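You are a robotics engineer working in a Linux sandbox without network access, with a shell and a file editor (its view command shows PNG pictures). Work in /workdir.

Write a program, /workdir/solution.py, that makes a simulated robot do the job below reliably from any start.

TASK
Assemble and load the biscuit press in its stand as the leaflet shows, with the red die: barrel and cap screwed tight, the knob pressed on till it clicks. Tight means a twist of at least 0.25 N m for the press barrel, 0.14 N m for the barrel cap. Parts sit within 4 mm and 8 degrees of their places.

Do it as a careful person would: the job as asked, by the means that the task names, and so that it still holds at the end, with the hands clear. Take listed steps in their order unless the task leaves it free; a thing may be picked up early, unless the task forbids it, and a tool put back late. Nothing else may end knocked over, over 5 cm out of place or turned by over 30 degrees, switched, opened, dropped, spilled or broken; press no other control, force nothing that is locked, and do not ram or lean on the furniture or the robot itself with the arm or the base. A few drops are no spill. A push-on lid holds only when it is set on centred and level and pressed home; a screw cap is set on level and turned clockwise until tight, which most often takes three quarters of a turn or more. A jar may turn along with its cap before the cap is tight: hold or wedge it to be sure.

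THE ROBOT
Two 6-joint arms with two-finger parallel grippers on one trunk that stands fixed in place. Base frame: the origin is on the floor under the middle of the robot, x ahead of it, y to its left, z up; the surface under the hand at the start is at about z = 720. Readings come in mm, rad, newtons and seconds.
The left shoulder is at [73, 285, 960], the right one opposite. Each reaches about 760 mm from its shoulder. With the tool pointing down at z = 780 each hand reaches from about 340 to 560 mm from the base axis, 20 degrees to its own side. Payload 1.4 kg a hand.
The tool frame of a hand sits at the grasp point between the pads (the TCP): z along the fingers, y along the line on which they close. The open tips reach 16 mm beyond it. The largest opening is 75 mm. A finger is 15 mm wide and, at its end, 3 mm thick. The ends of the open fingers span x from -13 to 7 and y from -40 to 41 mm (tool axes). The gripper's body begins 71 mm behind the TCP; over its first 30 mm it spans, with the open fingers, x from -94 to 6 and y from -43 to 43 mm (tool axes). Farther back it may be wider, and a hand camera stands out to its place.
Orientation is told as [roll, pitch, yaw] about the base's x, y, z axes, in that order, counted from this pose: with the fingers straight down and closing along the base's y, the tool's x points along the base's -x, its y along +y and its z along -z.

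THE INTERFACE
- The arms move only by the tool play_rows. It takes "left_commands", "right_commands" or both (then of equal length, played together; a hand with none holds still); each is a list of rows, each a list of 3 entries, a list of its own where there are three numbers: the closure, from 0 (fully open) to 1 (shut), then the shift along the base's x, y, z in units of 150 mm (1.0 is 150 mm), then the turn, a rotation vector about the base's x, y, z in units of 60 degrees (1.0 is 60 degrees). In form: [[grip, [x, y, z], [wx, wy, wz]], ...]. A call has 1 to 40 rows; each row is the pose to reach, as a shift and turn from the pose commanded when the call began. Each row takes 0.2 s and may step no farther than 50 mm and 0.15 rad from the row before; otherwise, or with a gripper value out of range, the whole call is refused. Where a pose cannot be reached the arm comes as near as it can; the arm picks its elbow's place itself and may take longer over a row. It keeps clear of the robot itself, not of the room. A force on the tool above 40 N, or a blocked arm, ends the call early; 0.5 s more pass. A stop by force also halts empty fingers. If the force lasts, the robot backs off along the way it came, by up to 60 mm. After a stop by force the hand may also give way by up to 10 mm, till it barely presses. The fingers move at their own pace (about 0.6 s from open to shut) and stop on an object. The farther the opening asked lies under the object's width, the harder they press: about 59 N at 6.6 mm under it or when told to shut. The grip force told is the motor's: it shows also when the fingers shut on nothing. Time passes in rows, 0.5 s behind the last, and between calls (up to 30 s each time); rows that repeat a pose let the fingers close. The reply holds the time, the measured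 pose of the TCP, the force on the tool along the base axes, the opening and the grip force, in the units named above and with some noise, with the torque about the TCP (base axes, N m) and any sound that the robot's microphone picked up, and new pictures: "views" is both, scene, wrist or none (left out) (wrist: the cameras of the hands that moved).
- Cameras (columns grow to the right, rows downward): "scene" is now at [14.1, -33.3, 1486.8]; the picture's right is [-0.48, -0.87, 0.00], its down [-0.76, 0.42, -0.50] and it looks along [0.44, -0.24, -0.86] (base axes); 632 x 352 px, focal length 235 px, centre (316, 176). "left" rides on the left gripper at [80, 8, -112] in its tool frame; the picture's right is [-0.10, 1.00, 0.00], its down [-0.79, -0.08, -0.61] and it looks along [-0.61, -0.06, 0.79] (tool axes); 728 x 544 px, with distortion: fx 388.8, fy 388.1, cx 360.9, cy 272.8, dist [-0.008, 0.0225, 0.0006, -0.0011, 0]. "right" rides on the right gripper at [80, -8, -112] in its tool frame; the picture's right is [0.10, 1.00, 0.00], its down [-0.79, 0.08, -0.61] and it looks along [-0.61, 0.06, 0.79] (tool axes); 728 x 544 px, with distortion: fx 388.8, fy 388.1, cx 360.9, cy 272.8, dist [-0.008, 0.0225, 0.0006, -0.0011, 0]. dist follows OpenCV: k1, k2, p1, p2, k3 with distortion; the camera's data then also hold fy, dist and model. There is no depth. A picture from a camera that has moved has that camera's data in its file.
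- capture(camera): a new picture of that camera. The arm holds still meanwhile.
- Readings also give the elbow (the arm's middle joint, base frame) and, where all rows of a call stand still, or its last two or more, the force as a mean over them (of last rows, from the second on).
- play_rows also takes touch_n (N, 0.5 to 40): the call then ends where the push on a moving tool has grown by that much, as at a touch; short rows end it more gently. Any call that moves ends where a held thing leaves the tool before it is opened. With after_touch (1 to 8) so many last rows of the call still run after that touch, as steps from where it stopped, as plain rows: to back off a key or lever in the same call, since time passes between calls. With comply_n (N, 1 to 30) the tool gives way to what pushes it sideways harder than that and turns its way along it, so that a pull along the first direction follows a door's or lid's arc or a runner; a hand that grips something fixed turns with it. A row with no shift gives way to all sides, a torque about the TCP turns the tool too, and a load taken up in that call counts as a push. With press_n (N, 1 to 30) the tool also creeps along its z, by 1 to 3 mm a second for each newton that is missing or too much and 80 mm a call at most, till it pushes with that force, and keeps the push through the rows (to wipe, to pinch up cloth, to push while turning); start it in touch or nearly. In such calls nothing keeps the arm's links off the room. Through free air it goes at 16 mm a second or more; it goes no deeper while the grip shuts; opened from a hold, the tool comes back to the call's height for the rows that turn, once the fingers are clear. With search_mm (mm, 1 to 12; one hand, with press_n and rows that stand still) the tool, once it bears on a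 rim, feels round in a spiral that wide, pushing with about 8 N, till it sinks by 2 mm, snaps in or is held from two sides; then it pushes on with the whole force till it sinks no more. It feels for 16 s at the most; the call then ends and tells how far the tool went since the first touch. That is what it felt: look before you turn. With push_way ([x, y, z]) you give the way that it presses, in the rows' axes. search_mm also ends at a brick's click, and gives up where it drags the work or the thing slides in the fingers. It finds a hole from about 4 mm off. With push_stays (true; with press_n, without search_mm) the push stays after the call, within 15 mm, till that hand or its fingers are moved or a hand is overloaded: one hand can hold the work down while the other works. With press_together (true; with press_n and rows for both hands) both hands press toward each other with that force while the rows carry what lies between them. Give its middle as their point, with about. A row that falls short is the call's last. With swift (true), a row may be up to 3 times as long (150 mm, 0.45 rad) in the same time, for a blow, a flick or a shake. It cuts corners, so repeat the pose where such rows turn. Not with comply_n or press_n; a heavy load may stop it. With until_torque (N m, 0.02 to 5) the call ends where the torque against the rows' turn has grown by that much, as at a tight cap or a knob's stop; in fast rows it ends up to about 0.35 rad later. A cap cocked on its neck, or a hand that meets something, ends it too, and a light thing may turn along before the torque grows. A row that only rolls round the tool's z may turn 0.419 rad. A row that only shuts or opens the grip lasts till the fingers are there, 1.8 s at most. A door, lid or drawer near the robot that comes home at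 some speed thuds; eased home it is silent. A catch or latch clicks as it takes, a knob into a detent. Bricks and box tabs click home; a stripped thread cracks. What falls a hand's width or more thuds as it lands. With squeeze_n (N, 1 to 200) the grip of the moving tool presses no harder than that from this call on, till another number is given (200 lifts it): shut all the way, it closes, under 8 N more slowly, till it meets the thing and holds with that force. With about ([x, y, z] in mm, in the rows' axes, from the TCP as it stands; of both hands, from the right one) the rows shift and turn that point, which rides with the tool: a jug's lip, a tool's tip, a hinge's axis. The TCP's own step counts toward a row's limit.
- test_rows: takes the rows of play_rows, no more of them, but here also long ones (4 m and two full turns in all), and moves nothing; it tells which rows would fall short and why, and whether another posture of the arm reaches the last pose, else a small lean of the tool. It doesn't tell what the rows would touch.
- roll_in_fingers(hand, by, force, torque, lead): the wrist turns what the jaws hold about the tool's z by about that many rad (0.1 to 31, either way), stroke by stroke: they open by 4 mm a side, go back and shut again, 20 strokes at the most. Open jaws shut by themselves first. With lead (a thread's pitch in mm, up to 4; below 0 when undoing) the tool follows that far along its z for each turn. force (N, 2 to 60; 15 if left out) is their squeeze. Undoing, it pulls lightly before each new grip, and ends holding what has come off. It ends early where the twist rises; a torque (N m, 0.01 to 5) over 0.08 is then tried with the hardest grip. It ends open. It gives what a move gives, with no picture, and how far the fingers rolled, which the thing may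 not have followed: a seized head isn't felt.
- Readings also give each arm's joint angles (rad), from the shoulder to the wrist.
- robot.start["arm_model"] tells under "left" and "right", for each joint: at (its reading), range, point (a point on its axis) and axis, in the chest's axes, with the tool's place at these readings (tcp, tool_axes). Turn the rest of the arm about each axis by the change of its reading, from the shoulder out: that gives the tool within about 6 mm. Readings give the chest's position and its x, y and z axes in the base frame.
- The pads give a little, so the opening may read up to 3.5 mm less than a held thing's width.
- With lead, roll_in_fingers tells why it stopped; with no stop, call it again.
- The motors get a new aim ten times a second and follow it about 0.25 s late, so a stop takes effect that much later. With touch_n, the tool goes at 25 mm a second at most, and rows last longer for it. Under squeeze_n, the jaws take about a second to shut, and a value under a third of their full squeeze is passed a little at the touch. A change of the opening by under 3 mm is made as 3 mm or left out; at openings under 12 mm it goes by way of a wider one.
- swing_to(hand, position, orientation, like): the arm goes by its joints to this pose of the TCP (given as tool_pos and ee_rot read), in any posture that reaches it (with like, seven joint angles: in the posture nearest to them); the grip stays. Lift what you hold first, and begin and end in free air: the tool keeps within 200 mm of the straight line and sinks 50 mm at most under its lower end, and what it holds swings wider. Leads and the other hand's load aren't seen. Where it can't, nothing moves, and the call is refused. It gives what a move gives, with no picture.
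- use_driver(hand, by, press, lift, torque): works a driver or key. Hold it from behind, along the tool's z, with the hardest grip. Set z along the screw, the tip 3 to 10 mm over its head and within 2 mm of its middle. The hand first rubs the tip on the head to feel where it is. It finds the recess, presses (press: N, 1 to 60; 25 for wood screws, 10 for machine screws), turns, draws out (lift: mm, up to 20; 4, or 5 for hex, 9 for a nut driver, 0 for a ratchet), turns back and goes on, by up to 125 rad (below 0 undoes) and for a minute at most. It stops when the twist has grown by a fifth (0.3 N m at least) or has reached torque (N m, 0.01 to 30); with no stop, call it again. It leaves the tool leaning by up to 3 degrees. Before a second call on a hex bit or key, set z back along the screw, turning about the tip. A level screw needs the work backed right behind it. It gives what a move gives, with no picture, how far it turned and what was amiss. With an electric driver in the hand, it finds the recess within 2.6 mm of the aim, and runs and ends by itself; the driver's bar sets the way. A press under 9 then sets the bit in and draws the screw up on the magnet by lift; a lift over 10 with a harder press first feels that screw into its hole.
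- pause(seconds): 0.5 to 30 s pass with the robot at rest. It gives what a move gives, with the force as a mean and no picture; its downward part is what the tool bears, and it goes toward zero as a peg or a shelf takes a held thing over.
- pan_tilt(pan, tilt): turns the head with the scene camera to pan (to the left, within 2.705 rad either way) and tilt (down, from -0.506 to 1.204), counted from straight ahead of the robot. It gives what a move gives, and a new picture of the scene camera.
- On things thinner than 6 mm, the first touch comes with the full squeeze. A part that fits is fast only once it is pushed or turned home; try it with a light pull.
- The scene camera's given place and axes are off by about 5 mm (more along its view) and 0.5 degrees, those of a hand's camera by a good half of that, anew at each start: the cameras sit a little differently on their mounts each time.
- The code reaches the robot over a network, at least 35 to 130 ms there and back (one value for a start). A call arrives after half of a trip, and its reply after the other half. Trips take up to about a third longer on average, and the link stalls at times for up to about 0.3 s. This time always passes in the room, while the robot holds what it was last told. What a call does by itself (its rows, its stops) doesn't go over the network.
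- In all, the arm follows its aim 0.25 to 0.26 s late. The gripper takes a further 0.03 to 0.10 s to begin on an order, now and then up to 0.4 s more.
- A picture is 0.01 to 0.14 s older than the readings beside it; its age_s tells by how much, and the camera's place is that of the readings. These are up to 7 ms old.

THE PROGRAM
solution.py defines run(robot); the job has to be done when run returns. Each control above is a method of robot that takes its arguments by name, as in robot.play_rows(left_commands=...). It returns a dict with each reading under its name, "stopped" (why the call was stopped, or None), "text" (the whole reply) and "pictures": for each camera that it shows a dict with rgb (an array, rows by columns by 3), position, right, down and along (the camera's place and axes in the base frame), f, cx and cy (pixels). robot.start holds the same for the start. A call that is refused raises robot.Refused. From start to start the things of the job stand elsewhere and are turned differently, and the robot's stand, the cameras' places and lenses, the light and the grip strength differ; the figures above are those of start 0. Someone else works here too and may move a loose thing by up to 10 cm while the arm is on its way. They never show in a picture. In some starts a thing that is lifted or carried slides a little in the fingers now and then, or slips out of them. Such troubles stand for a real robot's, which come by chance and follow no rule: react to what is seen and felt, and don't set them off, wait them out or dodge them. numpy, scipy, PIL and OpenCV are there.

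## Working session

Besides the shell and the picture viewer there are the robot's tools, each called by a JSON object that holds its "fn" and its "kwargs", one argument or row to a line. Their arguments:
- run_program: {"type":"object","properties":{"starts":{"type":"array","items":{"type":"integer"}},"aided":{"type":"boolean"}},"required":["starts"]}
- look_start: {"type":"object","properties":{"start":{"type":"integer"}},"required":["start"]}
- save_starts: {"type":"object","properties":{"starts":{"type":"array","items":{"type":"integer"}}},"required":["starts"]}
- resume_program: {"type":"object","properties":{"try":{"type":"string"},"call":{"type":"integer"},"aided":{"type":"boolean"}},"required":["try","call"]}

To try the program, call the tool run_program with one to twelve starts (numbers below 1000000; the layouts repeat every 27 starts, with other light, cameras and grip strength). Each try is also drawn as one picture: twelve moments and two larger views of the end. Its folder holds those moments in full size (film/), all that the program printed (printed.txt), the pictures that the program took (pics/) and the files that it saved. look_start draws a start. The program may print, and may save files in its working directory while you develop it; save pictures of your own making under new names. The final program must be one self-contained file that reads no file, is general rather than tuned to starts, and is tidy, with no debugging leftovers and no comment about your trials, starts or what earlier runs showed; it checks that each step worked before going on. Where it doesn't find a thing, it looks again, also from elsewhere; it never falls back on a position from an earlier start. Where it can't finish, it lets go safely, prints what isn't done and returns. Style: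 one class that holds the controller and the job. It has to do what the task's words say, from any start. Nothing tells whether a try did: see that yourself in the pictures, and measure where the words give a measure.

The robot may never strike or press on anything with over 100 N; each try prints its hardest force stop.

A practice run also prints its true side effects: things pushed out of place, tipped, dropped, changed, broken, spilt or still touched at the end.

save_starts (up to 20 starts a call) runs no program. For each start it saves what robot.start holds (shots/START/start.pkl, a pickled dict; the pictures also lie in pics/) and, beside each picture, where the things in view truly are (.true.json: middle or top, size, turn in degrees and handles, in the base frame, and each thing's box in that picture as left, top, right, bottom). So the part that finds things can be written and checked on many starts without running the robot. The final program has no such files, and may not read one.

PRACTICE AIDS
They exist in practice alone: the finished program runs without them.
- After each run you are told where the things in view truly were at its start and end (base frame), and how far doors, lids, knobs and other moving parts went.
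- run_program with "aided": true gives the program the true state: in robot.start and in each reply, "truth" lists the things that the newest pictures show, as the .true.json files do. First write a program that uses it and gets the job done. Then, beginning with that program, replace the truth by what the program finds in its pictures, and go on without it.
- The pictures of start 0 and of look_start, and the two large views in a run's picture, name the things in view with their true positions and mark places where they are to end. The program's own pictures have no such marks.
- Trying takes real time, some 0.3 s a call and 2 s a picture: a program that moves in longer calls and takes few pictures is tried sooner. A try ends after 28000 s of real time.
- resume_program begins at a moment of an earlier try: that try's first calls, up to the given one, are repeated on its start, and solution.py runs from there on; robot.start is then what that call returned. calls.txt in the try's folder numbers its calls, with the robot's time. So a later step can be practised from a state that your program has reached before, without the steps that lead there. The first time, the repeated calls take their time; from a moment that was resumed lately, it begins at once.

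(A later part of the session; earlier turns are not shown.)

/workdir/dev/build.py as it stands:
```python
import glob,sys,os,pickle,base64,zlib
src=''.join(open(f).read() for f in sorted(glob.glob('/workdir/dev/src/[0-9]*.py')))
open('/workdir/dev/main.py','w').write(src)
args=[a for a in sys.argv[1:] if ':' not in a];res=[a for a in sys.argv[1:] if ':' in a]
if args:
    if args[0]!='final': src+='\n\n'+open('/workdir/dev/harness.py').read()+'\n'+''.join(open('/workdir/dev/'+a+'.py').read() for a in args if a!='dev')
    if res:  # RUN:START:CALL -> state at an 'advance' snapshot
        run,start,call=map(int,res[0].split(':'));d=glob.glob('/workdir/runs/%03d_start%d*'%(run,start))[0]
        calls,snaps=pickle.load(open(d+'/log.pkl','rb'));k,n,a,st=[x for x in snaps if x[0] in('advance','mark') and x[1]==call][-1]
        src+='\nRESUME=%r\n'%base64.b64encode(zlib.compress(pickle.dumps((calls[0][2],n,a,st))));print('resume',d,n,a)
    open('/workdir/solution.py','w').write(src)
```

```bash
cd /workdir; python dev/build.py final; cp solution.py dev/final_049.py; mkdir -p dev/src_049; cp dev/src/*.py dev/src_049/; wc -l solution.py; awk 'length>120' solution.py | wc -l; python -c "import ast;ast.parse(open('solution.py').read());print('ok')"
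```

```text
2090 solution.py
0
ok
```

{"fn": "run_program", "kwargs": {
  "starts": [115,116,117,118,119,120,121,122],
  "aided": false
}}

```text
start 115: the program ran to its end; ended at 1676 s after 752 calls; force stops 0; side effects: none; picture: runs/049_start115/film.png
truly, at the start (base frame, mm): press stand middle [587.0, 52.0, 744.0], turned -161.0 degrees; winged nose ring middle [440.0, 228.0, 742.0], turned -85.0 degrees; flower die middle [382.0, 60.0, 734.0], turned 24.0 degrees; dough log middle [587.0, -148.0, 765.0], turned -35.0 degrees; plunger middle [540.0, -308.0, 763.0], turned 112.0 degrees; press barrel middle [369.0, 357.0, 757.0], turned -34.0 degrees; barrel cap middle [430.0, -270.0, 739.0], turned -63.0 degrees; plunger knob middle [354.0, -175.0, 744.0], turned -105.0 degrees; sugared doughnut middle [478.0, -519.0, 888.0]; white prep board middle [479.0, 47.0, 725.0], turned -91.0 degrees; sugared doughnut middle [570.0, -521.0, 888.0]; cooking apple middle [421.0, -474.0, 666.0], turned -8.0 degrees; doughnut tray middle [525.0, -580.0, 878.0], turned -90.0 degrees; cooking apple middle [535.0, -467.0, 666.0], turned 2.0 degrees; clover die middle [487.0, 312.0, 734.0], turned -91.0 degrees; pasta roller crank middle [803.0, -195.0, 928.0], turned to -0.0 degrees (shut 0.0, open 360.0)
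truly, at the end (base frame, mm): press stand middle [588.0, 51.0, 744.0], turned -162.0 degrees; winged nose ring middle [588.0, 51.0, 758.0], turned -162.0 degrees; plunger middle [588.0, 50.0, 862.0], turned -137.0 degrees; press barrel middle [588.0, 51.0, 809.0], turned -51.0 degrees; barrel cap middle [588.0, 51.0, 857.0], turned 147.0 degrees; plunger knob middle [588.0, 50.0, 898.0], turned -96.0 degrees; sugared doughnut middle [478.0, -519.0, 888.0]; clover die middle [487.0, 312.0, 734.0], turned -91.0 degrees; sugared doughnut middle [570.0, -521.0, 888.0]; doughnut tray middle [525.0, -580.0, 878.0], turned -90.0 degrees; sugared doughnut middle [480.0, -638.0, 888.0]; cooking apple middle [421.0, -474.0, 666.0], turned -8.0 degrees; ring die middle [567.0, 286.0, 734.0], turned -91.0 degrees; sugared doughnut middle [571.0, -638.0, 888.0]; cooking apple middle [429.0, -567.0, 666.0], turned -29.0 degrees; cooking apple middle [535.0, -467.0, 666.0], turned 2.0 degrees
truly, parts that move: pasta roller crank turns from 0 (shut) to 360 (open) degrees: -0 at the start, -0 to -0 on the way, -0 at the end; pasta roller front roll turns from 0 (shut) to 360 (open) degrees: 0 at the start, 0 to 0 on the way, 0 at the end; cooking apple basket slides from 0 (shut) to 250 (open) mm: 0 at the start, 0 to 0 on the way, 0 at the end; pasta roller back roll turns from 0 (shut) to 360 (open) degrees: -0 at the start, -0 to -0 on the way, -0 at the end
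The press is assembled and loaded: the barrel stood 0.64 N m, the cap stood 0.38 N m, and the knob clicked.

start 116: the program ran to its end; ended at 1112 s after 470 calls; force stops 0; side effects: none; picture: runs/049_start116/film.png
truly, at the start (base frame, mm): press stand middle [369.0, 11.0, 744.0], turned -163.0 degrees; winged nose ring middle [366.0, 254.0, 742.0], turned 13.0 degrees; flower die middle [305.0, 160.0, 732.0], turned 155.0 degrees; dough log middle [518.0, 27.0, 765.0], turned 73.0 degrees; plunger middle [464.0, -298.0, 763.0], turned -101.0 degrees; press barrel middle [589.0, 55.0, 757.0], turned 6.0 degrees; barrel cap middle [387.0, -221.0, 739.0], turned -172.0 degrees; plunger knob middle [471.0, -124.0, 744.0], turned 84.0 degrees; white prep board middle [455.0, 0.0, 725.0], turned -90.0 degrees; clover die middle [460.0, 265.0, 734.0], turned -90.0 degrees; ring die middle [540.0, 240.0, 734.0], turned -90.0 degrees; sugared doughnut middle [478.0, -569.0, 888.0]; cooking apple middle [421.0, -524.0, 666.0], turned -8.0 degrees
truly, at the end (base frame, mm): press stand middle [369.0, 11.0, 744.0], turned -163.0 degrees; winged nose ring middle [369.0, 11.0, 758.0], turned 16.0 degrees; plunger middle [369.0, 11.0, 862.0], turned 3.0 degrees; press barrel middle [369.0, 11.0, 809.0], turned 118.0 degrees; barrel cap middle [369.0, 11.0, 857.0], turned 116.0 degrees; plunger knob middle [369.0, 11.0, 898.0], turned 166.0 degrees; sugared doughnut middle [478.0, -569.0, 888.0]; clover die middle [460.0, 265.0, 734.0], turned -90.0 degrees; sugared doughnut middle [570.0, -571.0, 888.0]; doughnut tray middle [525.0, -630.0, 878.0], turned -90.0 degrees; ring die middle [540.0, 240.0, 734.0], turned -90.0 degrees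; sugared doughnut middle [480.0, -688.0, 888.0]; cooking apple middle [421.0, -524.0, 666.0], turned -8.0 degrees; cooking apple middle [429.0, -617.0, 666.0], turned -29.0 degrees
truly, parts that move: pasta roller crank turns from 0 (shut) to 360 (open) degrees: -0 at the start, -0 to -0 on the way, -0 at the end; cooking apple basket slides from 0 (shut) to 250 (open) mm: 0 at the start, 0 to 0 on the way, 0 at the end
Looking for the barrel again.
Recovering from a stop: stopped in row 4 (left hand): the held thing left the tool; the commanded pose is now the measured one.
Looking for the dough again.
The press is assembled and loaded: the barrel stood 0.58 N m, the cap stood 0.46 N m, and the knob clicked.

start 117: the program ran to its end; ended at 2482 s after 993 calls; force stops 0; side effects: none; picture: runs/049_start117/film.png
truly, at the start (base frame, mm): press stand middle [284.0, -99.0, 744.0], turned -75.0 degrees; winged nose ring middle [456.0, 29.0, 742.0], turned -168.0 degrees; flower die middle [269.0, 323.0, 734.0], turned 71.0 degrees; dough log middle [476.0, -225.0, 765.0], turned -14.0 degrees; plunger middle [504.0, -114.0, 763.0], turned -14.0 degrees; press barrel middle [489.0, 165.0, 757.0], turned 150.0 degrees; barrel cap middle [316.0, -304.0, 739.0], turned 4.0 degrees; plunger knob middle [402.0, -292.0, 744.0], turned 53.0 degrees; white prep board middle [371.0, 12.0, 725.0], turned -91.0 degrees; clover die middle [380.0, 277.0, 734.0], turned -91.0 degrees; sugared doughnut middle [470.0, -571.0, 888.0]; ring die middle [460.0, 251.0, 734.0], turned -91.0 degrees; pasta roller crank middle [703.0, -245.0, 928.0], turned to -0.0 degrees (shut 0.0, open 360.0); doughnut tray middle [425.0, -630.0, 878.0], turned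 -90.0 degrees; cooking apple middle [435.0, -517.0, 666.0], turned 2.0 degrees; cooking apple middle [321.0, -524.0, 666.0], turned -8.0 degrees
truly, at the end (base frame, mm): press stand middle [284.0, -99.0, 744.0], turned -76.0 degrees; winged nose ring middle [284.0, -99.0, 758.0], turned 104.0 degrees; plunger middle [283.0, -99.0, 879.0], turned -87.0 degrees; press barrel middle [284.0, -99.0, 809.0], turned 50.0 degrees; barrel cap middle [284.0, -99.0, 857.0], turned -152.0 degrees; plunger knob middle [378.0, 198.0, 744.0], turned -44.0 degrees; sugared doughnut middle [378.0, -569.0, 888.0]; sugared doughnut middle [470.0, -571.0, 888.0]; clover die middle [380.0, 277.0, 734.0], turned -91.0 degrees; doughnut tray middle [425.0, -630.0, 878.0], turned -90.0 degrees; ring die middle [460.0, 251.0, 734.0], turned -91.0 degrees; sugared doughnut middle [380.0, -688.0, 888.0]; cooking apple middle [321.0, -524.0, 666.0], turned -8.0 degrees; sugared doughnut middle [471.0, -688.0, 888.0]; cooking apple middle [435.0, -517.0, 666.0], turned 2.0 degrees; cooking apple middle [329.0, -617.0, 666.0], turned -29.0 degrees
truly, parts that move: pasta roller crank turns from 0 (shut) to 360 (open) degrees: -0 at the start, -0 to -0 on the way, -0 at the end; cooking apple basket slides from 0 (shut) to 250 (open) mm: 0 at the start, 0 to 0 on the way, 0 at the end; pasta roller back roll turns from 0 (shut) to 360 (open) degrees: -0 at the start, -0 to -0 on the way, -0 at the end; pasta roller front roll turns from 0 (shut) to 360 (open) degrees: 0 at the start, 0 to 0 on the way, 0 at the end
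Looking for the barrel again.
Recovering from a stop: stopped in row 9 (right hand): the held thing left the tool; the commanded pose is now the measured one.
Looking for the knob again.
Looking for the knob again.
Recovering from a stop: the knob did not come to rest.
Recovering from a stop: the knob did not come to rest.
Recovering from a stop: the knob did not come to rest.
Recovering from a stop: the knob did not come to rest.
Looking for the plunger again.
Recovering from a stop: stopped in row 1 (left hand): the held thing left the tool; the commanded pose is now the measured one.
Looking for the knob again.
Recovering from a stop: the knob did not come to rest.
Looking for the plunger again.
Not done: fitting the knob (it failed at every attempt).

start 118: the program ran to its end; ended at 1174 s after 505 calls; force stops 0; side effects: none; picture: runs/049_start118/film.png
truly, at the start (base frame, mm): press stand middle [370.0, -17.0, 744.0], turned -30.0 degrees; winged nose ring middle [386.0, 209.0, 742.0], turned 98.0 degrees; flower die middle [342.0, 314.0, 734.0], turned 95.0 degrees; dough log middle [643.0, -239.0, 740.0], turned 93.0 degrees; plunger middle [404.0, -213.0, 763.0], turned -173.0 degrees; press barrel middle [611.0, -135.0, 754.0], turned 20.0 degrees; barrel cap middle [548.0, 13.0, 739.0], turned -55.0 degrees; plunger knob middle [482.0, -151.0, 744.0], turned 45.0 degrees; clover die middle [460.0, 265.0, 734.0], turned -90.0 degrees; white prep board middle [455.0, 0.0, 725.0], turned -90.0 degrees; ring die middle [540.0, 240.0, 734.0], turned -90.0 degrees
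truly, at the end (base frame, mm): press stand middle [370.0, -17.0, 744.0], turned -31.0 degrees; winged nose ring middle [370.0, -17.0, 758.0], turned -31.0 degrees; plunger middle [370.0, -17.0, 862.0], turned -171.0 degrees; press barrel middle [370.0, -17.0, 809.0], turned 67.0 degrees; barrel cap middle [370.0, -17.0, 857.0], turned 86.0 degrees; plunger knob middle [370.0, -17.0, 898.0], turned 93.0 degrees; sugared doughnut middle [478.0, -569.0, 888.0]; clover die middle [460.0, 265.0, 734.0], turned -90.0 degrees; sugared doughnut middle [570.0, -571.0, 888.0]; doughnut tray middle [525.0, -630.0, 878.0], turned -90.0 degrees; sugared doughnut middle [480.0, -688.0, 888.0]; ring die middle [540.0, 240.0, 734.0], turned -90.0 degrees; cooking apple middle [421.0, -524.0, 666.0], turned -8.0 degrees; sugared doughnut middle [571.0, -688.0, 888.0]; cooking apple middle [429.0, -617.0, 666.0], turned -29.0 degrees; cooking apple middle [535.0, -517.0, 666.0], turned 2.0 degrees
truly, parts that move: pasta roller crank turns from 0 (shut) to 360 (open) degrees: -0 at the start, -0 to -0 on the way, -0 at the end; pasta roller front roll turns from 0 (shut) to 360 (open) degrees: 0 at the start, 0 to 0 on the way, 0 at the end; cooking apple basket slides from 0 (shut) to 250 (open) mm: 0 at the start, 0 to 0 on the way, 0 at the end
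The press is assembled and loaded: the barrel stood 0.61 N m, the cap stood 0.57 N m, and the knob clicked.

start 119: the program ran to its end; ended at 1182 s after 505 calls; force stops 0; side effects: none; picture: runs/049_start119/film.png
truly, at the start (base frame, mm): press stand middle [434.0, -26.0, 744.0], turned -161.0 degrees; winged nose ring middle [318.0, 323.0, 742.0], turned 132.0 degrees; flower die middle [279.0, 29.0, 734.0], turned 56.0 degrees; dough log middle [500.0, -364.0, 765.0], turned -54.0 degrees; plunger middle [484.0, -289.0, 763.0], turned -20.0 degrees; press barrel middle [386.0, 134.0, 757.0], turned 134.0 degrees; barrel cap middle [474.0, -198.0, 739.0], turned 142.0 degrees; plunger knob middle [288.0, -158.0, 744.0], turned 78.0 degrees; white prep board middle [401.0, -8.0, 725.0], turned -94.0 degrees; sugared doughnut middle [378.0, -569.0, 888.0]; clover die middle [425.0, 256.0, 734.0], turned -94.0 degrees; sugared doughnut middle [470.0, -571.0, 888.0]; ring die middle [503.0, 225.0, 734.0], turned -94.0 degrees; pasta roller crank middle [703.0, -245.0, 928.0], turned to -0.0 degrees (shut 0.0, open 360.0); doughnut tray middle [425.0, -630.0, 878.0], turned -90.0 degrees; cooking apple middle [321.0, -524.0, 666.0], turned -8.0 degrees
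truly, at the end (base frame, mm): press stand middle [434.0, -26.0, 744.0], turned -161.0 degrees; winged nose ring middle [434.0, -26.0, 758.0], turned 18.0 degrees; plunger middle [434.0, -26.0, 862.0], turned 57.0 degrees; press barrel middle [434.0, -26.0, 809.0], turned -150.0 degrees; barrel cap middle [434.0, -26.0, 857.0], turned -111.0 degrees; plunger knob middle [434.0, -26.0, 898.0], turned 48.0 degrees; sugared doughnut middle [378.0, -569.0, 888.0]; doughnut tray middle [425.0, -630.0, 878.0], turned -90.0 degrees; clover die middle [426.0, 256.0, 734.0], turned -94.0 degrees; sugared doughnut middle [380.0, -688.0, 888.0]; cooking apple middle [321.0, -524.0, 666.0], turned -8.0 degrees; ring die middle [503.0, 225.0, 734.0], turned -94.0 degrees; sugared doughnut middle [471.0, -688.0, 888.0]; cooking apple middle [435.0, -517.0, 666.0], turned 2.0 degrees; cooking apple middle [329.0, -617.0, 666.0], turned -29.0 degrees; cooking apple basket middle [409.0, -618.0, 669.0], slid to 0.0 (shut 0.0, open 250.0)
truly, parts that move: pasta roller crank turns from 0 (shut) to 360 (open) degrees: -0 at the start, -0 to -0 on the way, -0 at the end; cooking apple basket slides from 0 (shut) to 250 (open) mm: 0 at the start, 0 to 0 on the way, 0 at the end
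Looking for the barrel again.
Recovering from a stop: stopped in row 4 (right hand): the held thing left the tool; the commanded pose is now the measured one.
Looking for the barrel again.
The press is assembled and loaded: the barrel stood 0.69 N m, the cap stood 0.67 N m, and the knob clicked.

start 120: the program ran to its end; ended at 1058 s after 483 calls; force stops 0; side effects: none; picture: runs/049_start120/film.png
truly, at the start (base frame, mm): press stand middle [383.0, -109.0, 744.0], turned -89.0 degrees; winged nose ring middle [266.0, 12.0, 742.0], turned 5.0 degrees; flower die middle [362.0, 80.0, 734.0], turned -53.0 degrees; dough log middle [510.0, -156.0, 765.0], turned -78.0 degrees; plunger middle [325.0, -340.0, 763.0], turned -13.0 degrees; press barrel middle [524.0, -35.0, 757.0], turned 115.0 degrees; barrel cap middle [553.0, -269.0, 737.0], turned 163.0 degrees; plunger knob middle [265.0, -132.0, 744.0], turned -14.0 degrees; clover die middle [406.0, 156.0, 734.0], turned -89.0 degrees; white prep board middle [403.0, -109.0, 725.0], turned -89.0 degrees; ring die middle [486.0, 132.0, 734.0], turned -89.0 degrees; sugared doughnut middle [428.0, -669.0, 888.0]; pasta roller crank middle [753.0, -345.0, 928.0], turned to -0.0 degrees (shut 0.0, open 360.0); cooking apple middle [371.0, -624.0, 666.0], turned -8.0 degrees; cooking apple middle [485.0, -617.0, 666.0], turned 2.0 degrees; doughnut tray middle [475.0, -730.0, 878.0], turned -90.0 degrees
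truly, at the end (base frame, mm): press stand middle [383.0, -109.0, 744.0], turned -90.0 degrees; winged nose ring middle [384.0, -109.0, 758.0], turned 90.0 degrees; plunger middle [384.0, -109.0, 862.0], turned 49.0 degrees; press barrel middle [384.0, -109.0, 809.0], turned -127.0 degrees; barrel cap middle [384.0, -109.0, 857.0], turned 9.0 degrees; plunger knob middle [384.0, -109.0, 898.0], turned -73.0 degrees; sugared doughnut middle [428.0, -669.0, 888.0]; clover die middle [406.0, 156.0, 734.0], turned -89.0 degrees; white prep board middle [403.0, -109.0, 725.0], turned -89.0 degrees; sugared doughnut middle [520.0, -671.0, 888.0]; ring die middle [486.0, 132.0, 734.0], turned -89.0 degrees; doughnut tray middle [475.0, -730.0, 878.0], turned -90.0 degrees; cooking apple middle [371.0, -624.0, 666.0], turned -8.0 degrees
truly, parts that move: pasta roller crank turns from 0 (shut) to 360 (open) degrees: -0 at the start, -0 to -0 on the way, -0 at the end; cooking apple basket slides from 0 (shut) to 250 (open) mm: 0 at the start, 0 to 0 on the way, 0 at the end
The press is assembled and loaded: the barrel stood 0.65 N m, the cap stood 0.50 N m, and the knob clicked.

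start 121: the program ran to its end; ended at 1128 s after 482 calls; force stops 0; side effects: none; picture: runs/049_start121/film.png
truly, at the start (base frame, mm): press stand middle [325.0, -65.0, 744.0], turned -51.0 degrees; winged nose ring middle [355.0, 237.0, 742.0], turned 154.0 degrees; flower die middle [317.0, 343.0, 734.0], turned 94.0 degrees; dough log middle [314.0, -233.0, 765.0], turned -100.0 degrees; plunger middle [416.0, -249.0, 763.0], turned -54.0 degrees; press barrel middle [548.0, 149.0, 757.0], turned 133.0 degrees; barrel cap middle [540.0, 14.0, 739.0], turned -53.0 degrees; plunger knob middle [514.0, -254.0, 744.0], turned 102.0 degrees; sugared doughnut middle [428.0, -519.0, 888.0]; white prep board middle [412.0, 53.0, 725.0], turned -92.0 degrees; sugared doughnut middle [430.0, -638.0, 888.0]; doughnut tray middle [475.0, -580.0, 878.0], turned -90.0 degrees; sugared doughnut middle [520.0, -521.0, 888.0]; clover die middle [427.0, 318.0, 734.0], turned -92.0 degrees; sugared doughnut middle [521.0, -638.0, 888.0]; cooking apple middle [371.0, -474.0, 666.0], turned -8.0 degrees
truly, at the end (base frame, mm): press stand middle [325.0, -64.0, 744.0], turned -51.0 degrees; winged nose ring middle [325.0, -64.0, 758.0], turned 128.0 degrees; plunger middle [325.0, -64.0, 862.0], turned 67.0 degrees; press barrel middle [325.0, -64.0, 809.0], turned -34.0 degrees; barrel cap middle [325.0, -64.0, 857.0], turned 119.0 degrees; plunger knob middle [325.0, -64.0, 898.0], turned 99.0 degrees; sugared doughnut middle [428.0, -519.0, 888.0]; clover die middle [427.0, 318.0, 734.0], turned -92.0 degrees; sugared doughnut middle [520.0, -521.0, 888.0]; doughnut tray middle [475.0, -580.0, 878.0], turned -90.0 degrees; sugared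 doughnut middle [430.0, -638.0, 888.0]; ring die middle [506.0, 290.0, 734.0], turned -92.0 degrees; cooking apple middle [371.0, -474.0, 666.0], turned -8.0 degrees; cooking apple middle [379.0, -567.0, 666.0], turned -29.0 degrees; cooking apple middle [485.0, -467.0, 666.0], turned 2.0 degrees; cooking apple basket middle [459.0, -568.0, 669.0], slid to 0.0 (shut 0.0, open 250.0)
truly, parts that move: pasta roller crank turns from 0 (shut) to 360 (open) degrees: -0 at the start, -0 to -0 on the way, -0 at the end; cooking apple basket slides from 0 (shut) to 250 (open) mm: 0 at the start, 0 to 0 on the way, 0 at the end
The press is assembled and loaded: the barrel stood 0.60 N m, the cap stood 0.57 N m, and the knob clicked.

start 122: the program ran to its end; ended at 1043 s after 461 calls; force stops 0; side effects: none; picture: runs/049_start122/film.png
truly, at the start (base frame, mm): press stand middle [445.0, 169.0, 744.0], turned -13.0 degrees; winged nose ring middle [622.0, 108.0, 742.0], turned -8.0 degrees; dough log middle [477.0, -185.0, 765.0], turned -35.0 degrees; plunger middle [444.0, -257.0, 763.0], turned 163.0 degrees; press barrel middle [601.0, -9.0, 757.0], turned 52.0 degrees; barrel cap middle [613.0, -217.0, 739.0], turned -56.0 degrees; plunger knob middle [383.0, -127.0, 744.0], turned 20.0 degrees; sugared doughnut middle [528.0, -469.0, 888.0]; sugared doughnut middle [530.0, -588.0, 888.0]; doughnut tray middle [575.0, -530.0, 878.0], turned -90.0 degrees; sugared doughnut middle [620.0, -471.0, 888.0]; sugared doughnut middle [621.0, -588.0, 888.0]; white prep board middle [503.0, 94.0, 725.0], turned -94.0 degrees; cooking apple middle [479.0, -517.0, 666.0], turned -29.0 degrees; cooking apple middle [471.0, -424.0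, 666.0], turned -8.0 degrees; cooking apple middle [472.0, -614.0, 666.0], turned -4.0 degrees
truly, at the end (base frame, mm): press stand middle [445.0, 169.0, 744.0], turned -13.0 degrees; winged nose ring middle [445.0, 169.0, 758.0], turned -14.0 degrees; plunger middle [445.0, 169.0, 862.0], turned -91.0 degrees; press barrel middle [445.0, 169.0, 809.0], turned 63.0 degrees; barrel cap middle [445.0, 169.0, 857.0], turned -150.0 degrees; plunger knob middle [445.0, 169.0, 898.0], turned 37.0 degrees; sugared doughnut middle [528.0, -469.0, 888.0]; doughnut tray middle [575.0, -530.0, 878.0], turned -90.0 degrees; clover die middle [528.0, 358.0, 734.0], turned -94.0 degrees; sugared doughnut middle [620.0, -471.0, 888.0]; cooking apple middle [471.0, -424.0, 666.0], turned -8.0 degrees; sugared doughnut middle [621.0, -588.0, 888.0]; cooking apple middle [479.0, -517.0, 666.0], turned -29.0 degrees; ring die middle [606.0, 327.0, 734.0], turned -94.0 degrees; white prep board middle [503.0, 94.0, 725.0], turned -94.0 degrees
truly, parts that move: cooking apple basket slides from 0 (shut) to 250 (open) mm: 0 at the start, 0 to 0 on the way, 0 at the end; pasta roller crank turns from 0 (shut) to 360 (open) degrees: -0 at the start, -0 to -0 on the way, -0 at the end
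Looking for the barrel again.
The press is assembled and loaded: the barrel stood 0.62 N m, the cap stood 0.37 N m, and the knob clicked.
```

```bash
cd /workdir; ls runs/049_start117 runs/049_start117/film; ls runs/049_start117/pics | wc -l; cat runs/049_start117/printed.txt; ls dev dev/src; wc -l dev/src/*
```

```text
runs/049_start117:
calls.txt
film
film.png
pics
printed.txt
solution.py

runs/049_start117/film:
00_0s.png
01_43s.png
02_124s.png
03_203s.png
04_332s.png
05_535s.png
06_871s.png
07_1076s.png
08_1350s.png
09_1695s.png
10_2111s.png
11_2482s.png
502
Looking for the barrel again.
Recovering from a stop: stopped in row 9 (right hand): the held thing left the tool; the commanded pose is now the measured one.
Looking for the knob again.
Looking for the knob again.
Recovering from a stop: the knob did not come to rest.
Recovering from a stop: the knob did not come to rest.
Recovering from a stop: the knob did not come to rest.
Recovering from a stop: the knob did not come to rest.
Looking for the plunger again.
Recovering from a stop: stopped in row 1 (left hand): the held thing left the tool; the commanded pose is now the measured one.
Looking for the knob again.
Recovering from a stop: the knob did not come to rest.
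Looking for the plunger again.
Not done: fitting the knob (it failed at every attempt).
dev:
__pycache__
ba.pkl
ba.py
base.py
build.py
cal1.py
ed.py
fake.py
final_035.py
final_036.py
final_049.py
fing.pkl
fing.py
geo.py
harness.py
kerr.py
kerr2.py
kerr3.py
kin.py
lg.sh
logs.py
main.py
ov.py
pl.sh
py.sh
rl.py
sheet.py
src
src_034
src_035
src_036
src_049
t_board.py
t_body.py
t_body2.py
t_dbg.py
t_far.py
t_filter.py
t_find.py
t_first.py
t_inn.py
t_lag.py
t_match.py
t_mem.py
t_mis.py
t_peck.py
t_plan.py
t_rel.py
t_rod.py
t_sup.py
truths.py
vis.py
x_body.py
x_die.py
x_far.py
x_jig.py
x_kp.py
x_lag.py
x_lim.py
x_press.py
x_pull.py
x_survey.py
x_tamp.py
x_two.py

dev/src:
1_geometry.py
2_models.py
3_vision.py
4_filter.py
5_finding.py
6_motion.py
7_planning.py
8_job.py
9_run.py
   236 dev/src/1_geometry.py
   184 dev/src/2_models.py
   265 dev/src/3_vision.py
   269 dev/src/4_filter.py
   213 dev/src/5_finding.py
   197 dev/src/6_motion.py
   191 dev/src/7_planning.py
   531 dev/src/8_job.py
     4 dev/src/9_run.py
  2090 total
```

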